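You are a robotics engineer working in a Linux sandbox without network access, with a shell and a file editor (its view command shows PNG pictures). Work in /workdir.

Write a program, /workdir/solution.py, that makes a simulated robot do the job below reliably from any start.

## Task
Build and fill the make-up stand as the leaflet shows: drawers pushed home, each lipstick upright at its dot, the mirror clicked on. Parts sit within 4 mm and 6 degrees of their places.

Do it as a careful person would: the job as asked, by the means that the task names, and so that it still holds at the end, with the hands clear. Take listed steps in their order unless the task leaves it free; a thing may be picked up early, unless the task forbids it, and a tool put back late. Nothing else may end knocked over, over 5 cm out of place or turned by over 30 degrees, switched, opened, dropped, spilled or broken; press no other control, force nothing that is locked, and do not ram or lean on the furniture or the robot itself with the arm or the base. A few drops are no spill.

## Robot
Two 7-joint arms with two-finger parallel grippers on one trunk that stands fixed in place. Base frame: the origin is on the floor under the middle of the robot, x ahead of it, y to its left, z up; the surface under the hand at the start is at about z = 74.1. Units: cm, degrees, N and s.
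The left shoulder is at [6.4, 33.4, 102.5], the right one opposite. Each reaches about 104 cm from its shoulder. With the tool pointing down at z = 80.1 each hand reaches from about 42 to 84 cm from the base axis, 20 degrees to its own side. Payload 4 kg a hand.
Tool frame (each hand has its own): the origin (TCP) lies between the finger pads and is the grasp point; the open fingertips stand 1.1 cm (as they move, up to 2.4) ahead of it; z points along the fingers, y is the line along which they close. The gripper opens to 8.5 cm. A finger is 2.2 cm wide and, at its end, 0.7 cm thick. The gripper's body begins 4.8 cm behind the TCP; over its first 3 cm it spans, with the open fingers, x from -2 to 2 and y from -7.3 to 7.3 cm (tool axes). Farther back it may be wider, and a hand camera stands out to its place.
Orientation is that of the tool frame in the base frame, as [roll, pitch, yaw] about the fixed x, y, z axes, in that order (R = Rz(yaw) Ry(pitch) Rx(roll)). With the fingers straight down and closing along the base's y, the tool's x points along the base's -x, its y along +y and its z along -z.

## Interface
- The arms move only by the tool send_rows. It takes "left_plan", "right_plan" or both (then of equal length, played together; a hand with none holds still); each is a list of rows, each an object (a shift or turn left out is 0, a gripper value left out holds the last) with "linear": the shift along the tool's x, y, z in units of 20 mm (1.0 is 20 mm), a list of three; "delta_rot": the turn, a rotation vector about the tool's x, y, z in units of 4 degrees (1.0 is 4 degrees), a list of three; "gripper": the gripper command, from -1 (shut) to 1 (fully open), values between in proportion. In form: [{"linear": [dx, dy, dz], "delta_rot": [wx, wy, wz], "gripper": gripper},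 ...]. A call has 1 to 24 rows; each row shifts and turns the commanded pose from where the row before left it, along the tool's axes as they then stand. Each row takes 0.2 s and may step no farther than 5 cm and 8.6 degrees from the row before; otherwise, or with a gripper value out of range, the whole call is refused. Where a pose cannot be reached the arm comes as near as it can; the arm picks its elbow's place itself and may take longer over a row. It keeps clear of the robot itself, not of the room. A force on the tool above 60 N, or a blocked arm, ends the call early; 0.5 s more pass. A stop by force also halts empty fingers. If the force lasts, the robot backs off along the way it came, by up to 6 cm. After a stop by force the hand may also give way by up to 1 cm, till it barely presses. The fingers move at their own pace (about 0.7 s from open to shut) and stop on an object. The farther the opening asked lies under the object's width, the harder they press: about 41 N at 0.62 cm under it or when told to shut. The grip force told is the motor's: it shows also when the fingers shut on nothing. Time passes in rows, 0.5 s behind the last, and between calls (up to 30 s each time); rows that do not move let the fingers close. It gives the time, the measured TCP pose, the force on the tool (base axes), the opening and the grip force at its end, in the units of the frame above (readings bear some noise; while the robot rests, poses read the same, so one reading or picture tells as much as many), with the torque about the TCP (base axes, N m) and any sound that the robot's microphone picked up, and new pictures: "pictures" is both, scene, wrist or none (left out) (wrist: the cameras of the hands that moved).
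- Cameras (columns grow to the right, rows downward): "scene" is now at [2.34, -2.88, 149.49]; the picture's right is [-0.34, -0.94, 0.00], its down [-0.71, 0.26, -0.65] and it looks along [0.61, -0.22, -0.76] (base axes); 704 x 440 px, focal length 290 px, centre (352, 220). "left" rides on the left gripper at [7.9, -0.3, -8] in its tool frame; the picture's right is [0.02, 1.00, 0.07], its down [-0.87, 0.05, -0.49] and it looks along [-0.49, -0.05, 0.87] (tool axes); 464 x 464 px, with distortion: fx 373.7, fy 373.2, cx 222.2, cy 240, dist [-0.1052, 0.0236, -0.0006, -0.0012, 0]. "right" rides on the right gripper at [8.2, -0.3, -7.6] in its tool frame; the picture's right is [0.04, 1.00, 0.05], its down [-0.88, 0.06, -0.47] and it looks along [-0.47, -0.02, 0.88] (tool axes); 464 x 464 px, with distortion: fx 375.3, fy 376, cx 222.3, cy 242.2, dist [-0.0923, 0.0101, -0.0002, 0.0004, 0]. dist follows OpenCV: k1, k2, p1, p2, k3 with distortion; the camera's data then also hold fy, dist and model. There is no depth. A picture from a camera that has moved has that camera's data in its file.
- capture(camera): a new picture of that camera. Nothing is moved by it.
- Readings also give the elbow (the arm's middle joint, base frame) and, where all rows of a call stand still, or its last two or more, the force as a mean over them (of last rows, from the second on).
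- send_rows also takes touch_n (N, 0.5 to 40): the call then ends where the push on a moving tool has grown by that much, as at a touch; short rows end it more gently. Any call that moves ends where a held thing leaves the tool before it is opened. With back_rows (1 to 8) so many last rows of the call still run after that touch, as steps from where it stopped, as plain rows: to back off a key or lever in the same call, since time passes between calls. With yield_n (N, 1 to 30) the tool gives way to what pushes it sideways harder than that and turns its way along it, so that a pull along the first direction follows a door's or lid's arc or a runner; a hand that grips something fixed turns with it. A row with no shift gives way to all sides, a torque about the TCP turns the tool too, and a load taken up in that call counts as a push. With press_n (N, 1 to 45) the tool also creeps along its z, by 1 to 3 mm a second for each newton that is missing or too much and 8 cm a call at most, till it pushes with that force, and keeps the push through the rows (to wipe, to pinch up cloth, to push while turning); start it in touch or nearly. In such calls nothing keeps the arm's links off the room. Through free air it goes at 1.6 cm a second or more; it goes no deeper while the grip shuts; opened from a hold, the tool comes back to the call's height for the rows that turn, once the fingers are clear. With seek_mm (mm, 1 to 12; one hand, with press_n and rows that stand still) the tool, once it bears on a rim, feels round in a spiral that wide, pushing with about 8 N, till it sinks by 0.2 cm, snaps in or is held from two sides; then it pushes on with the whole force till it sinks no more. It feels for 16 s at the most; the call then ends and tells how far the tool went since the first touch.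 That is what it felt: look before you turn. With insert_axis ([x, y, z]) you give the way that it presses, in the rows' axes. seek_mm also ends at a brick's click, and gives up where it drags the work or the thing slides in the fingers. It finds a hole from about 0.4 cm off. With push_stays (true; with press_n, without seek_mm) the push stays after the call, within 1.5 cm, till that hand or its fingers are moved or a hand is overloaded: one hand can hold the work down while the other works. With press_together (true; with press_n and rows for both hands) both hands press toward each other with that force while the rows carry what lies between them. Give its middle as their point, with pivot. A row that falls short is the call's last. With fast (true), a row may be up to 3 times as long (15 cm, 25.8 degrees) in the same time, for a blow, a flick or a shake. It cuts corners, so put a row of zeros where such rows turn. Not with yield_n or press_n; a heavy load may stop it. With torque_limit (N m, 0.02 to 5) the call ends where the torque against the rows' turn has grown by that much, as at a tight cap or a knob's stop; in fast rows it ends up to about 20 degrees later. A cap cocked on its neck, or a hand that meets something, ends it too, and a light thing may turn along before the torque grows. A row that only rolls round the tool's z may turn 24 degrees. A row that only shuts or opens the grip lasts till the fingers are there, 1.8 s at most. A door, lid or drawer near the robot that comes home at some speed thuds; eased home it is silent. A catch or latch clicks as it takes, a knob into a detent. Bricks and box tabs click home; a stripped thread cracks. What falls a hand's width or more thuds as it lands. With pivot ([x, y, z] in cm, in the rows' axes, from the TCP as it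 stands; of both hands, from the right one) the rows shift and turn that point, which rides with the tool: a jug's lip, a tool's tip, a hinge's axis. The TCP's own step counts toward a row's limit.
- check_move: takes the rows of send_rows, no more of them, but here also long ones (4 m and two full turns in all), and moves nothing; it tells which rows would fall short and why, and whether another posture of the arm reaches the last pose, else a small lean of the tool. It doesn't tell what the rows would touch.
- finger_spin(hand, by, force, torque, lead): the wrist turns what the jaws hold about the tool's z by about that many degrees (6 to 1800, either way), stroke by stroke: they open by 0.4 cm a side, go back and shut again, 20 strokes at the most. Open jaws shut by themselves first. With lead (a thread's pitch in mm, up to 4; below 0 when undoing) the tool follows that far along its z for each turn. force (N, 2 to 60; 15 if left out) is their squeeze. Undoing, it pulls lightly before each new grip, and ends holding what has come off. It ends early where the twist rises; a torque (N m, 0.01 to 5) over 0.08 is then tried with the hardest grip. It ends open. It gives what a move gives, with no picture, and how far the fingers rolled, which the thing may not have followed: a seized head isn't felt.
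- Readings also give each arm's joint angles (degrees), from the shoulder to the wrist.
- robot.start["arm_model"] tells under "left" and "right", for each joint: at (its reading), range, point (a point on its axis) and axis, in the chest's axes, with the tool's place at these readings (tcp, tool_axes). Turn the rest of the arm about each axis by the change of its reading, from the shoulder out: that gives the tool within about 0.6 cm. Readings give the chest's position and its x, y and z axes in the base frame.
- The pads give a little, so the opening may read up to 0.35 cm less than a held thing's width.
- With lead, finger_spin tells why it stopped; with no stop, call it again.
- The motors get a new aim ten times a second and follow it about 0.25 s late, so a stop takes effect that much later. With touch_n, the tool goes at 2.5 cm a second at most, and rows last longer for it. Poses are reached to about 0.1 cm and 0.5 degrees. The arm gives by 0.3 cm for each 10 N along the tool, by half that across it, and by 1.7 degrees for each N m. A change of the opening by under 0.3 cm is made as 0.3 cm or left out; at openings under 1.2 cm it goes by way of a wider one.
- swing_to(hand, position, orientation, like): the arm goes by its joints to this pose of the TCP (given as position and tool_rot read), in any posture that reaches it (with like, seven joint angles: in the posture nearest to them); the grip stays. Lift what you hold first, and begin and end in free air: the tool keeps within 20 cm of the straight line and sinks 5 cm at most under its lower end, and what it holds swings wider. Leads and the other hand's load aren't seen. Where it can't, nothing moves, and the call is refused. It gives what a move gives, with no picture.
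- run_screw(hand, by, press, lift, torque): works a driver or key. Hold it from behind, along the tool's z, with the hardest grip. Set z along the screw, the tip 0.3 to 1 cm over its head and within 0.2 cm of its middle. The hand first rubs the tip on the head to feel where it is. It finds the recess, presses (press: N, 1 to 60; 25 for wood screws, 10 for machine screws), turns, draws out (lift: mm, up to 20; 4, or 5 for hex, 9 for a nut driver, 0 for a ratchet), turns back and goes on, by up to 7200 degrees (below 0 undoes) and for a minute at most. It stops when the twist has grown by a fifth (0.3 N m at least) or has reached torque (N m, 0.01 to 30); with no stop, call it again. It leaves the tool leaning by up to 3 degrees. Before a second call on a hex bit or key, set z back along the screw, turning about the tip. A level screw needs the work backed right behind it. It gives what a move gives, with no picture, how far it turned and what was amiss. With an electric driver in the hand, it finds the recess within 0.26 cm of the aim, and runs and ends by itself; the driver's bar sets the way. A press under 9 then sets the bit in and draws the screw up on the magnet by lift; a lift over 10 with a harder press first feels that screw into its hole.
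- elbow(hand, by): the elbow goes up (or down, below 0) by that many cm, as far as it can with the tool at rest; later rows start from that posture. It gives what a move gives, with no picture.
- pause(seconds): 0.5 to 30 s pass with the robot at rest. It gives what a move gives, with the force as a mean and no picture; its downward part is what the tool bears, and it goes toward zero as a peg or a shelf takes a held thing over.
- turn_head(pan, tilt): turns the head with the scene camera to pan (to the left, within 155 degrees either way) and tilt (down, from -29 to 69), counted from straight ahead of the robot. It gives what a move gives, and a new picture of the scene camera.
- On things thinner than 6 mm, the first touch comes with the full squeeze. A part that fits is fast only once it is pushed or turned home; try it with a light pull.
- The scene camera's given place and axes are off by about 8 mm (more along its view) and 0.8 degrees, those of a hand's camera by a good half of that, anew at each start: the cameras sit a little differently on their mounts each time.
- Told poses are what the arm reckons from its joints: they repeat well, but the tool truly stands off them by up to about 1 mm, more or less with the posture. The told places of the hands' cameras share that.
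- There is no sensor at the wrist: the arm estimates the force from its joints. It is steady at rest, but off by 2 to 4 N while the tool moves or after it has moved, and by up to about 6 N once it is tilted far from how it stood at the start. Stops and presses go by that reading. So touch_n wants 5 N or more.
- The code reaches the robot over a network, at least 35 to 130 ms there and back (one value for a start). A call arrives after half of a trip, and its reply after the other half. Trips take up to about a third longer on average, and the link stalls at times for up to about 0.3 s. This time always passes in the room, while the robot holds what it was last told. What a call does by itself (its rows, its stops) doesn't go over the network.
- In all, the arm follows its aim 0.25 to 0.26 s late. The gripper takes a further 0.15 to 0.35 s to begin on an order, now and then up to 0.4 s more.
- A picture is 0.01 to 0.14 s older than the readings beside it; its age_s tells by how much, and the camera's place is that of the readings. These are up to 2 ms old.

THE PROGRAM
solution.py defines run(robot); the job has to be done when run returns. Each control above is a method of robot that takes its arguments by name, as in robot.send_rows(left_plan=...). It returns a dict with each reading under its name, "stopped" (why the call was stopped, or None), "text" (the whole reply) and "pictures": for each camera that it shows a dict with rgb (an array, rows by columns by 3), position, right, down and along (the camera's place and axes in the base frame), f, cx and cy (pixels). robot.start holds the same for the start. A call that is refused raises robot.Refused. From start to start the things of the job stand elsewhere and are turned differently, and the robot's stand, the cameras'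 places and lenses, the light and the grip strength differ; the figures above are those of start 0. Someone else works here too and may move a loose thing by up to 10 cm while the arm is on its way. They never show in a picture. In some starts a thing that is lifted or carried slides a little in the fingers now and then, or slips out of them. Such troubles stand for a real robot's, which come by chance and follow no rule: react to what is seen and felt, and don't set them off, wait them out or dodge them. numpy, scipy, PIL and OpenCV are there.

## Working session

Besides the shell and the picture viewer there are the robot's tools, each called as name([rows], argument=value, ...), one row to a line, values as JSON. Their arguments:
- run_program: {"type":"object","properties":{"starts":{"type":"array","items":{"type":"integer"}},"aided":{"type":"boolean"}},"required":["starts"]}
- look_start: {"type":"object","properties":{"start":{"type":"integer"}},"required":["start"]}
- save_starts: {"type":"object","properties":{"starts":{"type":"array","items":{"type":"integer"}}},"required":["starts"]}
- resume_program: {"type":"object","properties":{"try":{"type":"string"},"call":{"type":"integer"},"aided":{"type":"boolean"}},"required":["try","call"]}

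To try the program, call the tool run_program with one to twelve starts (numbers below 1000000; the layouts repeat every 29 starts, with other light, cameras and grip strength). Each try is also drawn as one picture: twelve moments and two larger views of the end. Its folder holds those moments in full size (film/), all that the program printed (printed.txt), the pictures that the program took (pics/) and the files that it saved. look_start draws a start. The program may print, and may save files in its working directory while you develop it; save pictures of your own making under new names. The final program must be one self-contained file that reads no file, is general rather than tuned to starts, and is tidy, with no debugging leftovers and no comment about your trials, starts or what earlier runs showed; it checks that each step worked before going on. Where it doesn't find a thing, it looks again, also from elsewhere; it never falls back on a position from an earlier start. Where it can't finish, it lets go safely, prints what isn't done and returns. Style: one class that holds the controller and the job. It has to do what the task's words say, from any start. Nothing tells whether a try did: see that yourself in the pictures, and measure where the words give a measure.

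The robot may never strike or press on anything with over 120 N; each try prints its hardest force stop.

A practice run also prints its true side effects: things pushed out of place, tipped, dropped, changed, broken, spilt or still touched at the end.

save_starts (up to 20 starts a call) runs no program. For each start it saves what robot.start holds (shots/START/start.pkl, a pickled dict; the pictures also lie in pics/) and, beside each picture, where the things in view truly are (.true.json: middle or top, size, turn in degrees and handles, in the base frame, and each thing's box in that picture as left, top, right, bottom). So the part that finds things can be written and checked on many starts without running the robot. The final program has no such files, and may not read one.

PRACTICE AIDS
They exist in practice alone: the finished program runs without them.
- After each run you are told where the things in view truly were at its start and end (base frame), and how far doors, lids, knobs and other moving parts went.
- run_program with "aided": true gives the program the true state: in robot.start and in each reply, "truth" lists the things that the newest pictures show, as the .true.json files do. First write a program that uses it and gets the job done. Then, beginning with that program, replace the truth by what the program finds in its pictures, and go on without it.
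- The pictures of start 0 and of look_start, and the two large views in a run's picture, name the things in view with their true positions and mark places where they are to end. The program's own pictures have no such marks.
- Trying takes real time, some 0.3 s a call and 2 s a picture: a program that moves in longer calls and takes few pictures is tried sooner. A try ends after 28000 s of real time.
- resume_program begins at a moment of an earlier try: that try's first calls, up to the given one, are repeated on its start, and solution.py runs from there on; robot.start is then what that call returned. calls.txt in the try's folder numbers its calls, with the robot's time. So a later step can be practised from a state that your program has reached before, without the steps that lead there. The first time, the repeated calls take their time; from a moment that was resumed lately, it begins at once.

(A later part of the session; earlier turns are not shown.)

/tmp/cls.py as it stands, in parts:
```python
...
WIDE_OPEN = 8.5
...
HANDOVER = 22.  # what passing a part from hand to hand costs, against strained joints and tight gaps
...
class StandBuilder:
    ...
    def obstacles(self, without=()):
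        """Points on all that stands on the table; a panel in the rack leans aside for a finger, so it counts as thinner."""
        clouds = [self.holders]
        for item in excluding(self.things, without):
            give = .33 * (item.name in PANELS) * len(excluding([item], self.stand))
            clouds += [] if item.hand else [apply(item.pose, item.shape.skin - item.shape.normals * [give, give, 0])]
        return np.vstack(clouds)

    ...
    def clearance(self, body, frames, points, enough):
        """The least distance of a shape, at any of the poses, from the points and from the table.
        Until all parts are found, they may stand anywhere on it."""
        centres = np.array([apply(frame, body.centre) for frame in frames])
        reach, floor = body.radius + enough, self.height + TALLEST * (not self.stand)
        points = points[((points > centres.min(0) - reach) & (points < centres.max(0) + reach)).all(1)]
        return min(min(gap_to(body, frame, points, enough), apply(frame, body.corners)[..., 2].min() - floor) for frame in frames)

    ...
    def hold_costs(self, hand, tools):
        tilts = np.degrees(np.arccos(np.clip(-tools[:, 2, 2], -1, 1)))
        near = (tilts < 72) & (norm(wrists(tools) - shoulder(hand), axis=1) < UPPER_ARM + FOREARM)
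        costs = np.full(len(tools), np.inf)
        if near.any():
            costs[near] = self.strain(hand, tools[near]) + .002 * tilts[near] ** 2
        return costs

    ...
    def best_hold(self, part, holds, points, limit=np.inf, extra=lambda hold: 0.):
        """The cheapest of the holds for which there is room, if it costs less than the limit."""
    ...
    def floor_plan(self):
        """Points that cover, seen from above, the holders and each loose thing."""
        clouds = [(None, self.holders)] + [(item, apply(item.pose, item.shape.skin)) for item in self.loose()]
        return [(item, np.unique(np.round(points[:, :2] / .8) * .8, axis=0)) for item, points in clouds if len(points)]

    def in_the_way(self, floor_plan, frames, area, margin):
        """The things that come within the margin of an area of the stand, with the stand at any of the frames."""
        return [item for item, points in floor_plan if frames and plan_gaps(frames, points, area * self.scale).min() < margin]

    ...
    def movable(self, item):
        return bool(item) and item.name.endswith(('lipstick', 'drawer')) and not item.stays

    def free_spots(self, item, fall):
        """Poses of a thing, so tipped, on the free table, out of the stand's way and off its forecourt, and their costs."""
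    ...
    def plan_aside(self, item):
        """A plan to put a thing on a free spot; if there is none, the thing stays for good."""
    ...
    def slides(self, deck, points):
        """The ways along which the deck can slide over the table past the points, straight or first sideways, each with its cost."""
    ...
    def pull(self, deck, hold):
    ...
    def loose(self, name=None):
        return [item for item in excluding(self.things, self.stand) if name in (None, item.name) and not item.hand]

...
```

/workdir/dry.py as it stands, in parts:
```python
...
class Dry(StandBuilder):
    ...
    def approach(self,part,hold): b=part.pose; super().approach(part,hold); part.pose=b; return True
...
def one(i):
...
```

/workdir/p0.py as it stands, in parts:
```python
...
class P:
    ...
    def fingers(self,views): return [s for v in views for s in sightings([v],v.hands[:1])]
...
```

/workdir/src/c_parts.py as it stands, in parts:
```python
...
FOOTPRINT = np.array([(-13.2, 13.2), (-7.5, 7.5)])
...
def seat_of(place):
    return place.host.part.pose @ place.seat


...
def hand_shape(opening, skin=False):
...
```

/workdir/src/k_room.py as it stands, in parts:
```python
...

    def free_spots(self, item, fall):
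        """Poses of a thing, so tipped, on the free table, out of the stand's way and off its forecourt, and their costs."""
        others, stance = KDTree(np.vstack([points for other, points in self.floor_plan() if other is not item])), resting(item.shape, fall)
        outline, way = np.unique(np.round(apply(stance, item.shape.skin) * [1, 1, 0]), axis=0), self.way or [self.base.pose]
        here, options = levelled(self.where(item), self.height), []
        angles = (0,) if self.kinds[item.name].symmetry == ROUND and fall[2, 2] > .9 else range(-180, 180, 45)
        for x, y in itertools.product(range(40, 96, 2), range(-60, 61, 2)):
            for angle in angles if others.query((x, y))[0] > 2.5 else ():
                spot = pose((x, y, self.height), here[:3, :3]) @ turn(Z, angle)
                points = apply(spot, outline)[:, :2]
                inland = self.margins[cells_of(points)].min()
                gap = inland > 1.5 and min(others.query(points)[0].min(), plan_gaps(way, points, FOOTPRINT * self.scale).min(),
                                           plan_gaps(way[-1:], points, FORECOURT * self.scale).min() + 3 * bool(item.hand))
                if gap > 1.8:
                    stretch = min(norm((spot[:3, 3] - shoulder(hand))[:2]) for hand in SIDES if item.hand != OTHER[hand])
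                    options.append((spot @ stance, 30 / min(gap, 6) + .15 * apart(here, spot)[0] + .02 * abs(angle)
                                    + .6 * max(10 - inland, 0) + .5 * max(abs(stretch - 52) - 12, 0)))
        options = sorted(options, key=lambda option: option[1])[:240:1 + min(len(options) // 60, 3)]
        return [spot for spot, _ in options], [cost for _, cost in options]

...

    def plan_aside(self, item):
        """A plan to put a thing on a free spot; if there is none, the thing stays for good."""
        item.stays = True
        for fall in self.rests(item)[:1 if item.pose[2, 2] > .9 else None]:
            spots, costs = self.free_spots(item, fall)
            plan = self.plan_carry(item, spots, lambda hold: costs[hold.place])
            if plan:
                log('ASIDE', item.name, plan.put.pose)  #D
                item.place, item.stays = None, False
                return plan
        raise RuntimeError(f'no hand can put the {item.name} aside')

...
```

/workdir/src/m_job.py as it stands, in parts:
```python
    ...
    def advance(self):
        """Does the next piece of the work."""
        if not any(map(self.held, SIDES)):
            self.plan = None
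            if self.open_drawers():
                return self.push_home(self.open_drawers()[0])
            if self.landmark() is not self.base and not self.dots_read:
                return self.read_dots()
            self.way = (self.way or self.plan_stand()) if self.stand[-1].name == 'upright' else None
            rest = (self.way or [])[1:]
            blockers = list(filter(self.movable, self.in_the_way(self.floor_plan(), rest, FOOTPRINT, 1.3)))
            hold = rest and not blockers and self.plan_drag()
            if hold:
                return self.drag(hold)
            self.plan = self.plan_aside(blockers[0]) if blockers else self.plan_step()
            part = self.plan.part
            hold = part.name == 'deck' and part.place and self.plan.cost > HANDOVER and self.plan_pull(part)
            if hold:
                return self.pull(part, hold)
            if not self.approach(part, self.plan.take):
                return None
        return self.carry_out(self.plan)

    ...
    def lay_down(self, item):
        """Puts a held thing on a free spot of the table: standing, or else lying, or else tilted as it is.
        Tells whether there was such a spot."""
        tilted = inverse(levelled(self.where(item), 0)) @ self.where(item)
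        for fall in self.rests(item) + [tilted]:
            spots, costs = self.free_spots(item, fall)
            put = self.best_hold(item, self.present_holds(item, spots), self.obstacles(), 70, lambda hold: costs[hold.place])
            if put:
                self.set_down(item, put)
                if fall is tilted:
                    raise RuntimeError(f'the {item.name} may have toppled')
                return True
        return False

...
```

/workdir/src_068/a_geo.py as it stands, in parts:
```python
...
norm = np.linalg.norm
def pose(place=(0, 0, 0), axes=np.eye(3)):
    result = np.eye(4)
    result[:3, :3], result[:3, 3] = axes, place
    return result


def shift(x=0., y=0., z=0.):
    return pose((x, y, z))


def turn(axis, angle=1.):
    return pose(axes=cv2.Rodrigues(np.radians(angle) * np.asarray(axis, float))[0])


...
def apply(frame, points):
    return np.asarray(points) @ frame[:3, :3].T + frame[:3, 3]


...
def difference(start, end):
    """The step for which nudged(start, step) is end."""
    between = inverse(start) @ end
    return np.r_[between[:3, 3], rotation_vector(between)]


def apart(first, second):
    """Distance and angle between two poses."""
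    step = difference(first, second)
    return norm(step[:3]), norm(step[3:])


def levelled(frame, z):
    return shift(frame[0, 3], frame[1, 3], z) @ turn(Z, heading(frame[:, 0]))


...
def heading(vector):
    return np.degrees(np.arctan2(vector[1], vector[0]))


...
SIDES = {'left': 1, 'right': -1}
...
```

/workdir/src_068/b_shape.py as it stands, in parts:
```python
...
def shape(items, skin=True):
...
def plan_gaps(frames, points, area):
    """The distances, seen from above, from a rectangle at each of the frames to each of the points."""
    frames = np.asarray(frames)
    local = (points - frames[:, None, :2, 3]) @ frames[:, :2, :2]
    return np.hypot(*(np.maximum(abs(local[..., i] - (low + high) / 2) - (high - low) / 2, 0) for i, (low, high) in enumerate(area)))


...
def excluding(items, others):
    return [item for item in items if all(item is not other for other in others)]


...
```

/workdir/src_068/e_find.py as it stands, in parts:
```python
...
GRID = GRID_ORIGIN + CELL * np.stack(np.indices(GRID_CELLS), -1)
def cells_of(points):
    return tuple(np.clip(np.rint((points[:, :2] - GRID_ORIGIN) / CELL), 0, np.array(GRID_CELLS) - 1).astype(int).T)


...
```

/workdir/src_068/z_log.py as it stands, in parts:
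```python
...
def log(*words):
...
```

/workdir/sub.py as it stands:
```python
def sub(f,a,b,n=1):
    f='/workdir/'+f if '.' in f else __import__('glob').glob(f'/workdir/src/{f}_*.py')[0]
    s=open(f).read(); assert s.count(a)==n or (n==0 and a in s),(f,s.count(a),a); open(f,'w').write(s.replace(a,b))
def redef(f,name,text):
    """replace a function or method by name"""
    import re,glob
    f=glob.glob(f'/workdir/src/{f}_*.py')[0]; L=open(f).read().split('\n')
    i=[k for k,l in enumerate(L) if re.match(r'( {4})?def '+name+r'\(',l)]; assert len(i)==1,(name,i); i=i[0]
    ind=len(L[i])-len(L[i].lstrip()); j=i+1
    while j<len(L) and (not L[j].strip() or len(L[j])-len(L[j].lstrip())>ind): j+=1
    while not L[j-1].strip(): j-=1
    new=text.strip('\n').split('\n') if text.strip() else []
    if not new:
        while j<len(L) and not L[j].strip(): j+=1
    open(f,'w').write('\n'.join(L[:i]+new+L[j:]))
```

```bash
cd /workdir && grep -h "CHOSEN deck\|PULL" runs/*_start154/log.txt runs/*_start125/log.txt | cut -c1-200; grep "stand \|deck" w/dry9.txt | cut -c1-200; cat > t_dk9.py <<'EOF'
import os; os.environ['UPTO']='4'
from dry import *
import dry
keep=[]
o=Dry.advance
def adv(self):
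    keep[:]=[self]; return o(self)
Dry.advance=adv
print(one(sys.argv[1])); p=keep[0]
deck=p.loose('deck')[0]; deck.place=[q for q in p.places if q.name=='deck'][0]
print(deck.pose[:2,3],heading(deck.pose[:,0]), p.base.pose[:2,3],heading(p.base.pose[:,0]))
for mov in ([],[t for t in p.loose() if p.movable(t)]):
    pts=p.obstacles([deck]+mov)
    sl=list(p.slides(deck,pts)); print(len(sl))
    middles = np.array([grip.frame for grip in p.kinds['deck'].grips if norm(grip.point[:2]) < 1])
    puts={hand: p.hold_costs(hand, seat_of(deck.place) @ middles) for hand in SIDES}
    fp=[(i,q) for i,q in p.floor_plan() if p.movable(i)]
    r=sorted([(round(e+min((p.hold_costs(h,w[-1]@middles)+puts[h]).min() for h in SIDES),1), round(e,1), w[-1][:2,3].round().tolist(), round(heading(w[-1][:,0])), [i.name[:5] for i in p.in_the_way(fp,w,FOOTPRINT,1.8)]) for e,w in sl], key=lambda t:t[0]+6*len(t[-1]))
    for x in r[:4]: print(x)
import cv2
im=np.full((700,1100,3),255,np.uint8)
P=lambda q:(int((60-q[1])*8),int((115-q[0])*8))
for q in GRID[p.margins>0][::3]: cv2.circle(im,P(q),1,(220,220,220),-1)
for q in p.obstacles()[::3]: cv2.circle(im,P(q),1,(0,0,0),-1)
cv2.imwrite('v/a.jpg',im)
EOF
python t_dk9.py 9 2>&1 | cut -c1-200
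```

```text
305 456s CHOSEN deck right [0 -0.3 2.7] -40 10.31 4.80 left [7 -0.3 2.7] 20 25.57 5.50 meet [63.71 -3.7 91.35 0 7.2 90] cost 59.12
355 503s CHOSEN deck right [0 -0.3 2.7] -40 9.24 4.80 left [7 -0.3 2.7] 20 29.05 5.50 meet [47.71 -4.37 93.14 0 32.2 90] cost 61.37
324 657s CHOSEN deck right [-2.8 -0.3 2.7] -30 17.28 6.50 left [2.8 -0.3 2.7] 10 6.00 6.50 meet [55.71 -0.3 90.94 0 6.8 90] cost 48.28
19 12s stand 747 stay 1362.14 best 247.41 150.79 [84.75 -11.88 73.75 0 0 19.8] [63.75 0.12 73.75 0 0 169.8]
127 24s plan deck None
127 28s plan deck right [-2.8 -0.3 2.7] -35 19.82 5.50 left [2.8 -0.3 2.7] 20 19.69 5.50 meet [47.71 -1.43 91.28 0 30.6 90] cost 66.15
127 28s CHOSEN deck right [-2.8 -0.3 2.7] -35 19.82 5.50 left [2.8 -0.3 2.7] 20 19.69 5.50 meet [47.71 -1.43 91.28 0 30.6 90] cost 66.15
160 32s short deck -0.06
162 33s PLACED deck [0 0 0 0 0 0]
9: 4/19 grasps 7 drags 1 rows 1010 23s  faults []  
[ 93.08 -40.06] 1.677442004410366 [63.75  0.12] 169.8258366700676
2
(np.float64(inf), np.float64(6.2), [90.0, -22.0], 17, [])
(np.float64(inf), np.float64(0.0), [93.0, -40.0], 2, [])
403
(np.float64(11.7), np.float64(4.4), [75.0, -46.0], 17, ['drawe', 'rose '])
(np.float64(12.4), np.float64(5.0), [75.0, -46.0], 32, ['drawe', 'rose '])
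(np.float64(12.6), np.float64(4.6), [75.0, -49.0], 17, ['drawe', 'rose '])
(np.float64(13.9), np.float64(5.2), [75.0, -49.0], 32, ['drawe', 'rose '])
```

View /workdir/v/a.jpg

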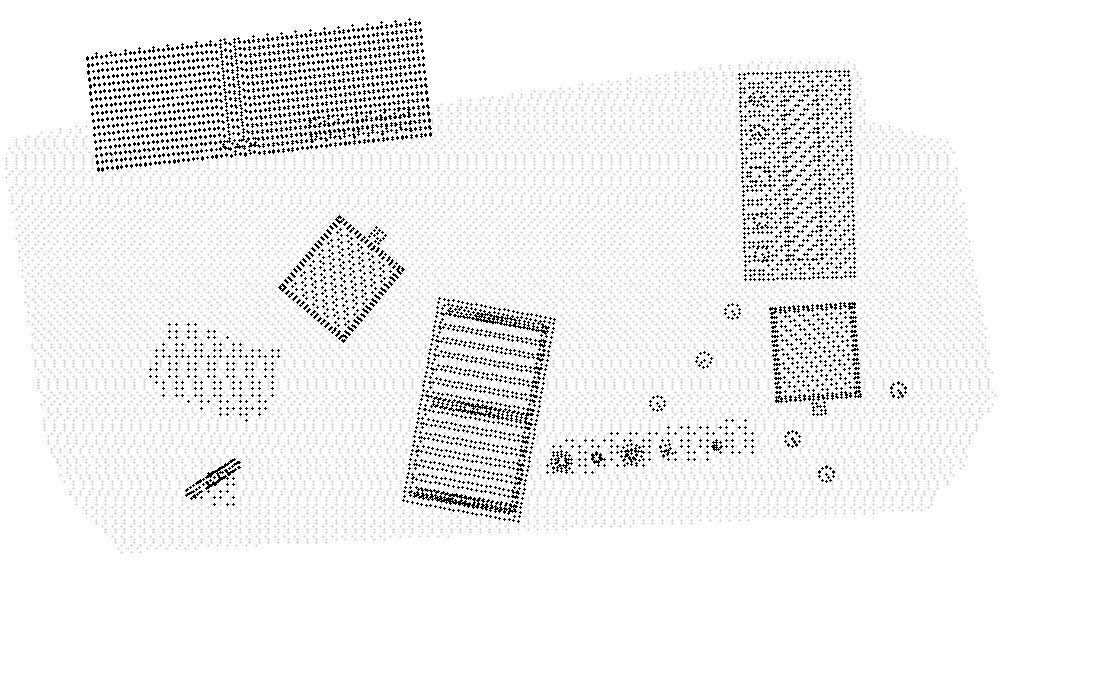

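```bash
cd /workdir && cat > e33.py <<'EOF'
from sub import *
sub('k','''        """Poses of a thing, so tipped, on the free table, out of the stand's way and off its forecourt, and their costs."""
''','''        """Poses of a thing, so tipped, on the free table, out of the stand's way and off its forecourt, and their costs.
        Where it can be, the lane is left free along which a distant deck is pulled nearer."""
''')
sub('k','''        angles = (0,) if self.kinds''','''        lane = [shift(x=-15) @ deck.pose for deck in excluding(self.loose('deck'), [item]) if deck.pose[0, 3] > 80]
        angles = (0,) if self.kinds''')
sub('k','''                    options.append((spot @ stance, 30 / min(gap, 6) + .15 * apart(here, spot)[0] + .02 * abs(angle)
''','''                    in_lane = bool(self.in_the_way([(item, points)], lane, FOOTPRINT, 4))
                    options.append((spot @ stance, 30 / min(gap, 6) + .15 * apart(here, spot)[0] + .02 * abs(angle) + 15 * in_lane
''')
EOF
python e33.py; python build.py; time UPTO=5 timeout 575 python dry.py 9 1 21 23 8 14 27 6 2>&1 | sed 's/ -0.3 / /g; s/grasps//; s/faults \[\]//; s/rows [0-9]*//' | cut -c1-210
```

```text
2654 lines
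9: 5/19  9 drags 1  31s deck64H   right [-2.8 2.7] -35 21.95 5.50 left [2.8 - H
1: 5/19  9 drags 1  25s deck36   right [0 2.7] -30 21.20 4.80 right [0  | PULL 3.32 [-6.03 -7.33 0 0 0 0] right [0 5.2 3.1 | right [0 2.3] 0 6.07 4.80 right [0 2.3
21: 5/19  8 drags 1  31s deck85H deck25   right [0 5.2 3.1] -40 24.79 4.70 left [-7 2 H | PULL 16.42 [1.27 8.91 0 0 0 60] right [0 5.2 3.1 | right [0 2.7] 45 14.11 4.80 right [0 2 | PULL 9.39 [1.12 -2.78 0 0 0 
23: 5/19  8 drags 1  28s deck48   right [0 5.2 3.1] 25 22.64 4.60 right [0 5.2 3.1 | PULL 8.44 [-13.18 -7.16 0 0 0 45] right [0 5.2 3 | right [0 2.3] 0 6.10 4.60 right [0 2.3
8: 5/19  7 drags 1  31s deck57   right [0 5.2 2.7] 0 26.26 4.60 right [0 5.2 2.7] | PULL 5.08 [-5.88 7.45 0 0 0 0] right [0 2.7 | right [0 2.3] 0 4.77 4.70 right [0 2.3
14: 5/19  7 drags 1  30s deck61   right [0 5.2 3.1] -10 32.26 4.70 right [0 5.2 3. | PULL 6.15 [-2.66 12.45 0 0 0 30] right [0 5.2 3. | right [0 2.3] 10 6.52 4.90 right [0 2.
27: 5/19  7 drags 1  24s deck51   right [0 5.2 3.1] 30 25.45 4.60 right [0 5.2 3.1 | PULL 6.61 [-3.85 -1.77 0 0 0 45] right [0 5.2 3. | right [0 2.7] -25 7.86 4.70 right [0 2
6: 5/19  7 drags 1  20s deck28   right [0 2.7] 35 17.42 4.90 right [0 2 | PULL 5.36 [6.61 6.81 0 0 0 15] right [0 2.7 | right [0 2.3] 10 9.04 4.90 right [0 2.
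real	1m51.999s
user	3m38.366s
sys	0m0.517s
```

```bash
cd /workdir && python t_dk9.py 9 2>&1 | cut -c1-200; grep "ASIDE\|stand " w/dry9.txt
```

```text
9: 4/19 grasps 7 drags 1 rows 995 23s  faults []  
[ 93.08 -40.06] 1.677442004410366 [63.75  0.12] 169.82583667006764
57
(np.float64(inf), np.float64(3.3), [81.0, -46.0], 17, [])
(np.float64(inf), np.float64(3.9), [81.0, -46.0], 32, [])
(np.float64(inf), np.float64(3.1), [81.0, -43.0], 17, [])
(np.float64(inf), np.float64(3.7), [81.0, -43.0], 32, [])
403
(np.float64(11.0), np.float64(6.0), [75.0, -37.0], 62, ['cocoa'])
(np.float64(11.7), np.float64(4.4), [75.0, -46.0], 17, ['rose '])
(np.float64(12.4), np.float64(5.0), [75.0, -46.0], 32, ['rose '])
(np.float64(12.6), np.float64(4.6), [75.0, -49.0], 17, ['rose '])
19 11s stand 747 stay 1362.14 best 247.41 150.79 [84.75 -11.88 73.75 0 0 19.8] [63.75 0.12 73.75 0 0 169.8]
19 14s ASIDE drawer [79.29 46.63 73.75 0 0 48.7]
35 15s ASIDE plum lipstick [68 -28 73.75 0 0 30]
```

```bash
cd /workdir && cat > e34.py <<'EOF'
from sub import *
sub('k','''        """Poses of a thing, so tipped, on the free table, out of the stand's way and off its forecourt, and their costs.
        Where it can be, the lane is left free along which a distant deck is pulled nearer."""
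''','''        """Poses of a thing, so tipped, on the free table, off the forecourt and the ways of stand and deck, and their costs."""
''')
sub('k','''        lane = [shift(x=-15) @ deck.pose for deck in excluding(self.loose('deck'), [item]) if deck.pose[0, 3] > 80]
''','')
sub('k','''                    in_lane = bool(self.in_the_way([(item, points)], lane, FOOTPRINT, 4))
''','')
sub('k',' + 15 * in_lane','')
sub('k','def free_spots(self, item, fall):','def free_spots(self, item, fall, lane=()):')
sub('k','''        outline, way = np.unique(np.round(apply(stance, item.shape.skin) * [1, 1, 0]), axis=0), self.way or [self.base.pose]
''','''        outline, way = np.unique(np.round(apply(stance, item.shape.skin) * [1, 1, 0]), axis=0), [*lane, *(self.way or [self.base.pose])]
''')
sub('k','def plan_aside(self, item):','def plan_aside(self, item, lane=()):')
sub('k','''            spots, costs = self.free_spots(item, fall)
            plan =''','''            spots, costs = self.free_spots(item, fall, lane)
            plan =''')
redef('k','slides','''
    def runs_into(self, way, points):
        gaps = plan_gaps(way, points, FOOTPRINT * self.scale).min(1)
        return gaps.min() < min(gaps[0], 1.8)

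    def slides(self, deck, points):
        """The ways along which the deck can slide over the table past the points, straight or first sideways, each with its cost."""
        start, corners = levelled(deck.pose, deck.pose[2, 3]), deck.shape.corners.reshape(-1, 3)
        points = np.unique(np.round(2 * points[:, :2]) / 2, axis=0)
        for x, y, angle, bend in itertools.product(range(-18, 1, 3), range(-18, 19, 3), range(-60, 61, 15), (0, 2)):
            way = [shift(x * t ** (1 + bend), y * t) @ start @ turn(Z, angle * t) for t in np.linspace(0, 1, 9)]
            inland = [self.margins[cells_of(apply(end, corners))].min() for end in (start, way[-1])]
            if inland[1] >= min(inland[0], 2) and not self.runs_into(way, points):
                yield .2 * np.hypot(x, y) + .04 * abs(angle) + bend, way
''')
redef('k','plan_pull','''
    def plan_pull(self, deck, limit):
        """A hold by which to slide the deck to where one hand can carry it by its middle, with its way and what stands in
        that way; None if this costs more than the limit. Held off its middle, the deck may swing down in the fingers."""
        def along_the_way(hold):
            tools = hold.way @ hold.grip.frame
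            worst = self.hold_costs(hold.hand, tools).max()
            return worst if worst < 25 and self.clearance(hand_shape(WIDE_OPEN - 2), tools, points, 1.5) > 1 else np.inf

        offered, options = self.kinds['deck'].grips, []
        middles = np.array([grip.frame for grip in offered if norm(grip.point[:2]) < 1])
        puts = {hand: self.hold_costs(hand, seat_of(deck.place) @ middles) for hand in SIDES}
        small = [(item, outline) for item, outline in self.floor_plan() if self.movable(item)]
        for effort, way in self.slides(deck, self.obstacles([deck] + [item for item, _ in small])):
            cost = effort + min((self.hold_costs(hand, way[-1] @ middles) + puts[hand]).min() for hand in SIDES)
            if cost < 30:
                blockers = [item for item, outline in small if self.runs_into(way, outline)]
                options.append((cost + 15 * len(blockers), way, blockers))
        holds = sorted((hold for hand in SIDES for grip in offered for hold in self.holds(deck, hand, [deck.pose], grip)),
                       key=lambda hold: hold.cost)
        for cost, way, blockers in sorted(options, key=first_of):
            if cost > limit or np.allclose(way[0], way[-1]):
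                break
            points = self.obstacles([deck] + blockers)
            best = self.best_hold(deck, [Record(**vars(hold), way=way, blockers=blockers) for hold in holds], points, extra=along_the_way)
            if best:
                log('PULL', cost, [b.name[:5] for b in blockers], difference(way[0], way[-1]), best.hand, best.grip.point, best.grip.lean, best.cost)  #D
                return best
        return None
''')
sub('m','''            hold = part.name == 'deck' and part.place and self.plan.cost > HANDOVER and self.plan_pull(part)
            if hold:
                return self.pull(part, hold)
            if not self.approach(part, self.plan.take):
''','''            hold = part.name == 'deck' and part.place and self.plan.cost > HANDOVER and self.plan_pull(part, self.plan.cost - 8)
            if hold and not hold.blockers:
                return self.pull(part, hold)
            if hold:
                self.plan = self.plan_aside(hold.blockers[0], hold.way)
            if not self.approach(self.plan.part, self.plan.take):
''')
sub('dry.py',"[:48]","[:36]")
EOF
python e34.py; python build.py; time UPTO=5 timeout 578 python dry.py 2>&1 | sed 's/ -0.3 / /g; s/grasps//; s/faults \[\]//; s/rows [0-9]*//' | cut -c1-290
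```

```text
2658 lines
0: 5/19  7 drags 1  24s    right [0 2.3] 0 6.02 4.70 right
1: 5/19  9 drags 1  26s deck36   right [0 2.7] -30 21.20 4.80 ri | PULL 4.08 [] [-4.95 -4.53 0 0 0 0] r | right [0 2.7] -15 8.36 4.80 rig
2: 5/19  6 drags 1  33s    right [0 2.7] 30 10.15 4.80 rig
3: 5/19  8 drags 1  24s    right [0 2.3] 0 8.93 4.70 right
4: 5/19  8 drags 1  25s    right [0 2.3] 0 8.38 4.80 right
5: 5/19  6 drags 0  26s deck101H deck27 faults [5.4]  right [0 5.2 3.1] 55 35.48 4.70 left H | PULL 16.53 [] [-0.34 -8.99 0 0 0 -30 | right [0 2.7] 35 16.54 4.80 rig
6: 5/19  7 drags 1  22s deck28   right [0 2.7] 35 17.42 4.90 rig | PULL 5.68 [] [3.95 5.43 0 0 0 30] ri | right [0 2.7] 20 7.13 4.90 righ
7: 5/19  8 drags 1  24s    left [0 2.7] 40 9.49 4.80 left 
8: 5/19  7 drags 1  33s deck57   right [0 5.2 2.7] 0 26.26 4.60 right | PULL 5.08 [] [-5.88 7.45 0 0 0 0] ri | right [0 2.3] 0 4.77 4.70 right
9: 5/19  11 drags 1  50s deck66H deck65H deck66H   right [-2.8 2.7] -35 19.82 5.50 H | PULL 41.66 ['drawe', 'rose '] [-18.1 | right [-2.8 2.7] -35 21.16 5.50 H | PULL 26.66 ['rose '] [-18.17 -5.47 0 | right [-2.8 2.7] -35 21.08 5.50 H | PULL 11.66 [] [-18.17 -5.47 0 0 0 15 | right [0 2.3] 
10: 5/19  7 drags 0  26s back28H deck25   right [0 2.7] 20 17.70 4.70 rig | PULL 3.33 [] [0.66 5.96 0 0 0 0] rig | right [0 2.3] 0 8.78 4.70 right
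11: 5/19  8 drags 1  35s    right [0 2.7] -35 11.55 4.70 ri
12: 5/19  8 drags 2  26s    right [0 2.7] 30 10.12 4.80 rig
13: 5/19  8 drags 1  26s    right [0 2.3] 0 6.34 4.80 right
14: 5/19  7 drags 1  33s deck61   right [0 5.2 3.1] -10 32.26 4.70 rig | PULL 6.15 [] [-2.66 12.45 0 0 0 30]  | right [0 2.3] 10 6.52 4.90 righ
15: 5/19  6 drags 1  22s    right [0 2.7] -15 6.90 4.60 rig
16: 5/19  5 drags 0  23s    right [0 2.7] 15 10.25 4.70 rig
17: 5/19  6 drags 1  24s    right [0 2.3] 0 4.40 4.60 right
18: 5/19  7 drags 1  30s    right [0 2.7] 40 10.47 4.80 rig
19: 5/19  8 drags 1  26s back30H   right [0 2.7] 25 11.38 4.70 rig
20: 5/19  6 drags 0  30s deck63H   right [-2.8 2.7] -30 19.21 5.30 H | PULL 7.50 [] [-6.62 -1.08 0 0 0 -30] | right [0 2.7] -10 10.52 4.60 ri
21: 5/19  8 drags 1  35s deck85H deck25   right [0 5.2 3.1] -40 24.79 4.70 lef H | PULL 16.42 [] [1.27 8.91 0 0 0 60] r | right [0 2.7] 45 14.11 4.80 rig | PULL 10.92 [] [2.24 -5.57 0 0 0 30]  | right [0 2.7] 35 12.56 4.80 rig
22: 5/19  7 drags 1  25s    right [0 2.3] 0 5.24 4.90 right
23: 5/19  8 drags 1  30s deck48   right [0 5.2 3.1] 25 22.64 4.60 righ | PULL 8.44 [] [-13.18 -7.16 0 0 0 45] | right [0 2.3] 0 6.10 4.60 right
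24: 5/19  6 drags 0  25s deck44   right [0 5.2 3.1] -10 22.10 4.60 rig | PULL 7.72 [] [0.05 6 0 0 0 30] right | right [0 2.7] 15 9.68 4.60 righ
25: 5/19  6 drags 0  26s deck53 deck31 faults [4.8]  right [0 5.2 3.1] -30 28.61 4.70 rig | PULL 21.89 [] [13.41 -0.51 0 0 0 15] | left [0 2.7] 45 12.83 4.70 left
26: 5/19  8 drags 1  38s deck61 deck54   left [2.8 2.7] 35 25.57 5.30 le | PULL 29.42 ['cocoa'] [6.03 19.2 0 0  | left [2.8 2.7] 35 24.06 5.30 le | PULL 14.23 [] [6.03 19.2 0 0 0 -15]  | right [0 2.7] 30 10.57 4.60 rig
27: 5/19  7 drags 1  27s deck51   right [0 5.2 3.1] 30 25.45 4.60 righ | PULL 6.61 [] [-3.85 -1.77 0 0 0 45]  | right [0 2.7] -25 7.86 4.70 rig
28: 5/19  6 drags 0  29s deck40   right [0 2.7] 35 19.15 4.70 rig | PULL 5.79 [] [2.37 -5.51 0 0 0 -15]  | right [0 2.7] 20 8.54 4.70 righ
real	7m4.824s
user	13m30.285s
sys	0m1.464s
```

```bash
cd /workdir && rm -rf src_069; cp -r src src_069; python build.py
```

```text
2658 lines
```

run_program(starts=[200,183,199,208,195,188,194,171])

```text
start 200: the program ran to its end; ended at 1671 s after 1020 calls; force stops 0; side effects: none; picture: runs/069_start200/film.png
truly, at the start (base frame, cm): make-up stand base middle [64.1, 16.6, 74.2], turned -62.0 degrees; upright panel middle [57.7, 61.9, 77.4], turned 133.0 degrees; upright panel middle [57.5, 58.9, 77.4], turned 134.0 degrees; upright panel middle [62.8, 56.4, 77.4], turned 133.0 degrees; white back panel middle [55.1, 64.6, 77.0], turned 43.0 degrees; pink drawer middle [45.8, 38.6, 76.1], turned 22.0 degrees; pink drawer middle [62.3, 43.9, 76.1], turned -80.0 degrees; top deck middle [92.2, 5.1, 75.3], turned 171.0 degrees; ruby lipstick middle [71.9, -1.3, 76.9], turned -112.0 degrees; rose lipstick middle [73.5, 2.3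, 76.9], turned 37.0 degrees; coral lipstick middle [59.0, -11.7, 76.9], turned -91.0 degrees; plum lipstick middle [80.8, -27.6, 76.9], turned 25.0 degrees; cocoa lipstick middle [72.4, -8.7, 76.9], turned 5.0 degrees; onyx lipstick middle [60.4, -4.0, 76.9], turned -180.0 degrees; black powder brush middle [49.1, 2.0, 80.2], turned 138.0 degrees; teal shadow brush middle [50.5, -1.9, 79.5], turned 24.0 degrees
truly, at the end (base frame, cm): make-up stand base middle [64.3, 13.2, 74.2], turned -165.0 degrees; upright panel middle [53.6, 10.3, 77.6], turned 15.0 degrees; upright panel middle [64.3, 13.1, 77.6], turned 16.0 degrees; upright panel middle [75.0, 15.9, 77.6], turned 15.0 degrees; pink drawer middle [69.4, 15.3, 77.4], turned -165.0 degrees; pink drawer middle [58.8, 12.5, 77.4], turned -165.0 degrees; top deck middle [64.4, 12.7, 82.0], turned -165.0 degrees; ruby lipstick middle [72.6, 15.2, 84.9], turned -127.0 degrees; rose lipstick middle [69.2, 14.3, 84.9], turned 97.0 degrees; coral lipstick middle [66.0, 13.4, 84.9], turned -75.0 degrees; plum lipstick middle [62.7, 12.5, 84.9], turned 54.0 degrees; cocoa lipstick middle [59.5, 11.8, 84.9], turned -87.0 degrees; onyx lipstick middle [56.3, 10.8, 84.9], turned -166.0 degrees; black powder brush middle [74.6, 10.8, 87.4], turned 105.0 degrees; teal shadow brush middle [70.7, 9.8, 86.6], turned 39.0 degrees; teal shadow brush middle [60.6, 7.0, 86.6], turned -11.0 degrees
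Mishap: stopped in row 7 (right hand): the held thing left the tool.
Mishap: stopped in row 4 (left hand): the held thing left the tool.
Mishap: no hand can put the mirror aside.
The stand is built and filled.
calls 1020 real 1671

start 183: the program ran to its end; ended at 1672 s after 944 calls; force stops 0; side effects: none; picture: runs/069_start183/film.png
truly, at the start (base frame, cm): make-up stand base middle [84.8, -11.9, 74.5], turned 20.0 degrees; upright panel middle [69.6, 34.9, 77.8], turned 69.0 degrees; upright panel middle [68.2, 31.2, 77.8], turned 70.0 degrees; upright panel middle [66.9, 27.6, 77.8], turned 70.0 degrees; white back panel middle [70.9, 38.6, 77.4], turned -20.0 degrees; pink drawer middle [60.0, 9.9, 76.5], turned 4.0 degrees; pink drawer middle [80.9, 16.7, 76.5], turned 50.0 degrees; top deck middle [93.1, -39.6, 75.6], turned 2.0 degrees; ruby lipstick middle [55.7, -43.3, 77.3], turned -101.0 degrees; rose lipstick middle [66.2, -52.2, 77.3], turned -69.0 degrees; coral lipstick middle [60.1, -39.0, 77.3], turned 48.0 degrees; plum lipstick middle [75.0, -25.6, 77.3], turned -117.0 degrees; cocoa lipstick middle [76.0, -31.6, 77.3], turned -97.0 degrees; onyx lipstick middle [64.6, -22.2, 77.3], turned -107.0 degrees; black powder brush middle [57.3, -10.2, 80.7], turned 69.0 degrees; teal shadow brush middle [57.8, -14.6, 79.9], turned 142.0 degrees
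truly, at the end (base frame, cm): make-up stand base middle [63.7, 0.3, 74.5], turned 169.0 degrees; upright panel middle [52.4, 2.5, 78.0], turned -11.0 degrees; upright panel middle [63.7, 0.3, 78.0], turned -10.0 degrees; white back panel middle [62.5, -6.0, 77.5], turned -11.0 degrees; top deck middle [63.6, -0.2, 82.6], turned 169.0 degrees; ruby lipstick middle [72.3, -1.5, 85.6], turned -67.0 degrees; rose lipstick middle [68.8, -0.8, 85.6], turned -19.0 degrees; coral lipstick middle [65.4, -0.1, 85.6], turned 22.0 degrees; plum lipstick middle [62.0, 0.5, 85.6], turned -83.0 degrees; cocoa lipstick middle [58.5, 1.2, 85.6], turned -79.0 degrees; onyx lipstick middle [55.1, 1.9, 85.6], turned -89.0 degrees; black powder brush middle [53.2, -2.9, 88.2], turned 89.0 degrees; teal shadow brush middle [68.1, -5.8, 87.4], turned 117.0 degrees; teal shadow brush middle [57.4, -3.7, 87.4], turned 168.0 degrees; black powder brush middle [72.4, -6.6, 88.2], turned -138.0 degrees; gold mirror stem middle [62.8, -4.8, 85.7], turned 169.0 degrees
Mishap: the left arm did not follow its way.
The stand is built and filled.
calls 944 real 1691

start 199: the program ran to its end; ended at 1605 s after 964 calls; force stops 0; side effects: none; picture: runs/069_start199/film.png
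truly, at the start (base frame, cm): make-up stand base middle [60.7, 18.6, 74.9], turned 139.0 degrees; upright panel middle [64.2, 63.2, 78.1], turned 118.0 degrees; upright panel middle [66.0, 59.8, 78.1], turned 117.0 degrees; upright panel middle [67.8, 56.4, 78.1], turned 118.0 degrees; white back panel middle [62.5, 66.7, 77.8], turned -153.0 degrees; pink drawer middle [45.9, 40.0, 76.9], turned -70.0 degrees; pink drawer middle [61.5, 41.5, 76.9], turned -83.0 degrees; top deck middle [92.6, -7.3, 76.0], turned 119.0 degrees; ruby lipstick middle [68.2, -3.8, 77.7], turned -74.0 degrees; rose lipstick middle [72.4, -16.4, 77.7], turned -98.0 degrees; coral lipstick middle [70.2, 2.5, 77.7], turned -107.0 degrees; plum lipstick middle [63.0, -7.2, 77.7], turned -96.0 degrees; cocoa lipstick middle [74.8, -10.7, 77.7], turned -54.0 degrees; onyx lipstick middle [74.3, -0.6, 77.7], turned 71.0 degrees; black powder brush middle [54.7, -2.4, 81.1], turned -99.0 degrees; teal shadow brush middle [58.7, -21.3, 80.3], turned 166.0 degrees
truly, at the end (base frame, cm): make-up stand base middle [60.7, 18.5, 74.9], turned 139.0 degrees; upright panel middle [60.7, 18.4, 78.4], turned -40.0 degrees; upright panel middle [69.3, 11.0, 78.4], turned -41.0 degrees; upright panel middle [52.1, 25.9, 78.4], turned -40.0 degrees; white back panel middle [56.5, 13.7, 77.9], turned 139.0 degrees; pink drawer middle [65.5, 15.3, 78.2], turned 139.0 degrees; pink drawer middle [56.9, 22.7, 78.2], turned 139.0 degrees; top deck middle [60.4, 18.1, 82.9], turned 139.0 degrees; ruby lipstick middle [67.2, 12.6, 85.9], turned -99.0 degrees; rose lipstick middle [64.6, 14.9, 85.9], turned -80.0 degrees; coral lipstick middle [61.9, 17.2, 85.9], turned -133.0 degrees; plum lipstick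 middle [59.3, 19.5, 85.9], turned -63.0 degrees; cocoa lipstick middle [56.6, 21.7, 85.9], turned -35.0 degrees; onyx lipstick middle [54.0, 24.0, 85.9], turned 90.0 degrees; black powder brush middle [64.6, 8.3, 88.5], turned 40.0 degrees; teal shadow brush middle [53.3, 18.1, 87.7], turned 170.0 degrees
Mishap: the left arm did not follow its way.
Mishap: the left arm did not follow its way.
Mishap: the left arm did not follow its way.
The stand is built and filled.
calls 964 real 1679

start 208: the program ran to its end; ended at 1206 s after 730 calls; force stops 0; side effects: none; picture: runs/069_start208/film.png
truly, at the start (base frame, cm): make-up stand base middle [64.5, 7.7, 74.6], turned -163.0 degrees; upright panel middle [59.2, 48.0, 77.9], turned 64.0 degrees; upright panel middle [58.4, 44.0, 77.9], turned 64.0 degrees; upright panel middle [56.7, 40.5, 77.9], turned 64.0 degrees; white back panel middle [61.8, 51.0, 77.5], turned -26.0 degrees; pink drawer middle [50.2, 23.8, 76.6], turned -41.0 degrees; pink drawer middle [70.1, 32.7, 76.6], turned -52.0 degrees; top deck middle [93.9, -7.4, 75.7], turned -88.0 degrees; ruby lipstick middle [80.3, -30.5, 77.4], turned -38.0 degrees; rose lipstick middle [64.8, -2.4, 77.4], turned 43.0 degrees; coral lipstick middle [77.9, -24.2, 77.4], turned 69.0 degrees; plum lipstick middle [68.8, -12.1, 77.4], turned 77.0 degrees; cocoa lipstick middle [59.5, -11.4, 77.4], turned 161.0 degrees; onyx lipstick middle [66.7, -22.1, 77.4], turned 56.0 degrees; black powder brush middle [55.0, -19.8, 80.8], turned 14.0 degrees; teal shadow brush middle [61.7, -37.9, 80.0], turned -161.0 degrees
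truly, at the end (base frame, cm): make-up stand base middle [64.5, 7.7, 74.6], turned -163.0 degrees; upright panel middle [75.4, 11.0, 78.1], turned 17.0 degrees; upright panel middle [64.5, 7.7, 78.1], turned 18.0 degrees; upright panel middle [53.6, 4.3, 78.1], turned 18.0 degrees; pink drawer middle [58.8, 6.7, 78.0], turned -163.0 degrees; pink drawer middle [69.7, 10.1, 78.0], turned -163.0 degrees; top deck middle [64.6, 7.3, 82.7], turned -163.0 degrees; ruby lipstick middle [72.8, 10.1, 85.6], turned -5.0 degrees; rose lipstick middle [69.5, 9.1, 85.6], turned -45.0 degrees; coral lipstick middle [66.2, 8.0, 85.6], turned 101.0 degrees; plum lipstick middle [62.9, 7.1, 85.6], turned 94.0 degrees; cocoa lipstick middle [59.5, 6.1, 85.6], turned 148.0 degrees; onyx lipstick middle [56.1, 5.0, 85.6], turned 88.0 degrees; black powder brush middle [56.8, 0.0, 88.3], turned 61.0 degrees; teal shadow brush middle [60.8, 1.3, 87.5], turned -159.0 degrees; teal shadow brush middle [71.1, 4.5, 87.5], turned 123.0 degrees
The stand is built and filled.
calls 730 real 1265

start 195: the program ran to its end; ended at 2123 s after 1270 calls; force stops 0; side effects: grey table stock tipped; grey table stock was pushed out of place; picture: runs/069_start195/film.png
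truly, at the start (base frame, cm): make-up stand base middle [68.8, 8.9, 75.5], turned 15.0 degrees; upright panel middle [61.4, 47.0, 78.8], turned 93.0 degrees; upright panel middle [60.4, 41.5, 78.8], turned 93.0 degrees; upright panel middle [62.7, 39.3, 78.8], turned 93.0 degrees; white back panel middle [61.3, 50.9, 78.4], turned -177.0 degrees; pink drawer middle [50.3, 26.8, 77.5], turned 4.0 degrees; pink drawer middle [70.5, 25.2, 77.5], turned -78.0 degrees; top deck middle [95.2, -8.3, 76.6], turned 98.0 degrees; ruby lipstick middle [73.1, -16.4, 78.3], turned 141.0 degrees; rose lipstick middle [81.2, -24.2, 78.3], turned -144.0 degrees; coral lipstick middle [85.0, -27.5, 78.3], turned 164.0 degrees; plum lipstick middle [82.2, -38.5, 78.3], turned 6.0 degrees; cocoa lipstick middle [68.1, -15.6, 78.3], turned -55.0 degrees; onyx lipstick middle [64.5, -11.9, 78.3], turned -85.0 degrees; black powder brush middle [60.1, -15.9, 81.7], turned -160.0 degrees; teal shadow brush middle [60.5, -20.2, 80.9], turned -64.0 degrees
truly, at the end (base frame, cm): make-up stand base middle [60.9, 5.8, 75.5], turned -71.0 degrees; upright panel middle [57.3, 16.7, 79.0], turned 108.0 degrees; upright panel middle [64.7, -5.1, 79.0], turned 109.0 degrees; pink drawer middle [62.1, 0.1, 78.8], turned -71.0 degrees; pink drawer middle [58.4, 10.9, 78.8], turned -71.0 degrees; top deck middle [61.3, 5.9, 83.6], turned -71.0 degrees; ruby lipstick middle [58.3, 14.1, 86.6], turned 158.0 degrees; rose lipstick middle [59.4, 10.8, 86.6], turned -95.0 degrees; coral lipstick middle [60.5, 7.5, 86.6], turned -117.0 degrees; plum lipstick middle [61.7, 4.2, 86.6], turned 74.0 degrees; cocoa lipstick middle [62.8, 0.8, 86.6], turned -66.0 degrees; onyx lipstick middle [64.0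, -2.5, 86.6], turned -50.0 degrees; black powder brush middle [62.7, 16.6, 89.2], turned 102.0 degrees; teal shadow brush middle [67.5, 2.3, 88.4], turned -90.0 degrees; teal shadow brush middle [64.1, 12.6, 88.4], turned -30.0 degrees; black powder brush middle [68.9, -1.8, 89.2], turned 148.0 degrees
Mishap: stopped in row 7 (right hand): the held thing left the tool.
Mishap: no hand can put the post aside.
Mishap: no hand can put the post aside.
Mishap: no hand can put the post aside.
Mishap: no hand can bring the post to its place.
Mishap: no hand can bring the post to its place.
Mishap: no hand can bring the post to its place.
Mishap: no hand can bring the post to its place.
Mishap: no hand can put the post aside.
Mishap: no hand can bring the post to its place.
Not done: post, 1 more.
calls 1270 real 2135

start 188: the program ran to its end; ended at 1283 s after 734 calls; force stops 0; side effects: none; picture: runs/069_start188/film.png
truly, at the start (base frame, cm): make-up stand base middle [56.1, 1.5, 74.1], turned -20.0 degrees; upright panel middle [70.4, 40.5, 77.5], turned 79.0 degrees; upright panel middle [70.8, 38.0, 77.5], turned 75.0 degrees; upright panel middle [68.9, 32.7, 77.5], turned 79.0 degrees; white back panel middle [71.2, 44.4, 77.1], turned -11.0 degrees; pink drawer middle [46.7, 23.6, 76.2], turned -97.0 degrees; pink drawer middle [71.3, 16.8, 76.2], turned -164.0 degrees; top deck middle [85.2, -15.6, 75.3], turned 123.0 degrees; ruby lipstick middle [60.4, -44.9, 77.0], turned -110.0 degrees; rose lipstick middle [62.5, -16.3, 77.0], turned -115.0 degrees; coral lipstick middle [44.7, -30.0, 77.0], turned 61.0 degrees; plum lipstick middle [61.5, -32.4, 77.0], turned -134.0 degrees; cocoa lipstick middle [57.2, -19.9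, 77.0], turned 51.0 degrees; onyx lipstick middle [49.1, -18.6, 77.0], turned 126.0 degrees; black powder brush middle [42.1, -18.9, 80.5], turned 159.0 degrees; teal shadow brush middle [41.1, -23.3, 79.7], turned -134.0 degrees
truly, at the end (base frame, cm): make-up stand base middle [50.2, -1.9, 74.1], turned -94.0 degrees; upright panel middle [50.3, -1.8, 77.7], turned 86.0 degrees; upright panel middle [49.5, -13.6, 77.7], turned 86.0 degrees; upright panel middle [51.1, 9.9, 77.7], turned -94.0 degrees; pink drawer middle [49.8, 4.2, 77.6], turned -94.0 degrees; pink drawer middle [49.0, -7.5, 77.6], turned -94.0 degrees; top deck middle [50.8, -1.9, 82.5], turned -94.0 degrees; ruby lipstick middle [51.1, 7.0, 85.5], turned -39.0 degrees; rose lipstick middle [50.8, 3.5, 85.5], turned -103.0 degrees; coral lipstick middle [50.6, -0.1, 85.5], turned 147.0 degrees; plum lipstick middle [50.3, -3.7, 85.5], turned -108.0 degrees; cocoa lipstick middle [50.1, -7.2, 85.5], turned 47.0 degrees; onyx lipstick middle [49.8, -10.8, 85.5], turned 137.0 degrees; black powder brush middle [56.2, 7.7, 88.2], turned 65.0 degrees; teal shadow brush middle [55.9, 3.4, 87.4], turned -108.0 degrees; teal shadow brush middle [55.1, -7.7, 87.4], turned -130.0 degrees
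The stand is built and filled.
calls 734 real 1398

start 194: the program ran to its end; ended at 1308 s after 775 calls; force stops 0; side effects: none; picture: runs/069_start194/film.png
truly, at the start (base frame, cm): make-up stand base middle [56.9, 1.9, 75.2], turned -152.0 degrees; upright panel middle [53.9, 44.9, 78.4], turned 119.0 degrees; upright panel middle [55.8, 41.6, 78.4], turned 119.0 degrees; upright panel middle [57.6, 38.3, 78.4], turned 119.0 degrees; white back panel middle [52.1, 48.1, 78.0], turned 29.0 degrees; pink drawer middle [46.4, 18.9, 77.2], turned -123.0 degrees; pink drawer middle [63.4, 22.3, 77.2], turned 95.0 degrees; top deck middle [82.2, -13.0, 76.3], turned 17.0 degrees; ruby lipstick middle [59.8, -13.9, 78.0], turned -53.0 degrees; rose lipstick middle [58.6, -19.7, 78.0], turned -60.0 degrees; coral lipstick middle [68.4, -51.2, 78.0], turned -146.0 degrees; plum lipstick middle [56.9, -34.7, 78.0], turned -58.0 degrees; cocoa lipstick middle [56.0, -12.4, 78.0], turned 167.0 degrees; onyx lipstick middle [74.7, -31.0, 78.0], turned -76.0 degrees; black powder brush middle [46.4, -17.4, 81.2], turned 127.0 degrees; teal shadow brush middle [50.9, -35.6, 80.5], turned -90.0 degrees
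truly, at the end (base frame, cm): make-up stand base middle [56.9, 1.9, 75.2], turned -152.0 degrees; upright panel middle [66.7, 7.0, 78.6], turned 28.0 degrees; upright panel middle [47.1, -3.3, 78.6], turned 28.0 degrees; upright panel middle [56.9, 1.8, 78.6], turned 29.0 degrees; pink drawer middle [51.7, -0.1, 78.5], turned -152.0 degrees; pink drawer middle [61.5, 5.1, 78.5], turned -152.0 degrees; top deck middle [57.0, 1.5, 83.1], turned -152.0 degrees; ruby lipstick middle [64.4, 5.8, 85.9], turned -55.0 degrees; rose lipstick middle [61.4, 4.1, 85.9], turned -63.0 degrees; coral lipstick middle [58.4, 2.6, 85.9], turned -89.0 degrees; plum lipstick middle [55.4, 1.1, 85.9], turned -45.0 degrees; cocoa lipstick middle [52.5, -0.6, 85.9], turned -121.0 degrees; onyx lipstick middle [49.4, -2.2, 85.9], turned -47.0 degrees; black powder brush middle [50.9, -6.8, 88.5], turned -100.0 degrees; teal shadow brush middle [54.5, -4.9, 87.7], turned -1.0 degrees; teal shadow brush middle [63.8, 0.0, 87.7], turned 122.0 degrees
Mishap: the drawer is not where it was.
The stand is built and filled.
calls 775 real 1358

start 171: the program ran to its end; ended at 736 s after 454 calls; force stops 0; side effects: none; picture: runs/069_start171/film.png
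truly, at the start (base frame, cm): make-up stand base middle [64.1, 16.6, 74.2], turned -62.0 degrees; upright panel middle [57.7, 61.9, 77.4], turned 133.0 degrees; upright panel middle [57.5, 58.9, 77.4], turned 134.0 degrees; upright panel middle [62.8, 56.4, 77.4], turned 133.0 degrees; white back panel middle [55.1, 64.6, 77.0], turned 43.0 degrees; pink drawer middle [45.8, 38.6, 76.1], turned 22.0 degrees; pink drawer middle [62.3, 43.9, 76.1], turned -80.0 degrees; top deck middle [92.2, 5.1, 75.3], turned 171.0 degrees; ruby lipstick middle [71.9, -1.3, 76.9], turned -112.0 degrees; rose lipstick middle [73.5, 2.3, 76.9], turned 37.0 degrees; coral lipstick middle [59.0, -11.7, 76.9], turned -91.0 degrees; plum lipstick middle [80.8, -27.6, 76.9], turned 25.0 degrees; cocoa lipstick middle [72.4, -8.7, 76.9], turned 5.0 degrees; onyx lipstick middle [60.4, -4.0, 76.9], turned -180.0 degrees; black powder brush middle [49.1, 2.0, 80.2], turned 138.0 degrees; teal shadow brush middle [50.5, -1.9, 79.5], turned 24.0 degrees
truly, at the end (base frame, cm): make-up stand base middle [64.2, 13.4, 74.2], turned -166.0 degrees; upright panel middle [57.3, 61.6, 77.4], turned 134.0 degrees; upright panel middle [56.8, 59.1, 77.3], turned 134.0 degrees; upright panel middle [74.9, 16.0, 77.6], turned 13.0 degrees; white back panel middle [48.6, 62.6, 76.6], turned 44.0 degrees; pink drawer middle [45.8, 38.6, 76.1], turned 22.0 degrees; pink drawer middle [62.3, 43.9, 76.1], turned -80.0 degrees; top deck middle [92.2, 5.1, 75.3], turned 171.0 degrees; ruby lipstick middle [71.9, -1.3, 76.9], turned -112.0 degrees; rose lipstick middle [73.5, 2.3, 76.9], turned 37.0 degrees; coral lipstick middle [59.0, -11.7, 76.9], turned -91.0 degrees; plum lipstick middle [80.8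, -27.6, 76.9], turned 25.0 degrees; cocoa lipstick middle [72.4, -8.7, 76.9], turned 5.0 degrees; onyx lipstick middle [60.4, -4.0, 76.9], turned -180.0 degrees; black powder brush middle [49.1, 2.0, 80.2], turned 138.0 degrees; teal shadow brush middle [50.5, -1.9, 79.5], turned 24.0 degrees
Mishap: the fingers met something on their way to the upright.
Mishap: the fingers met something on their way to the upright.
Mishap: stopped in row 6 (left hand): the held thing left the tool.
Mishap: no hand can put the upright aside.
Mishap: no hand can put the upright aside.
Mishap: no hand can bring the upright to its place.
Mishap: no hand can bring the upright to its place.
Mishap: no hand can bring the upright to its place.
Mishap: no hand can bring the upright to its place.
Not done: upright, 17 more.
calls 454 real 743
```

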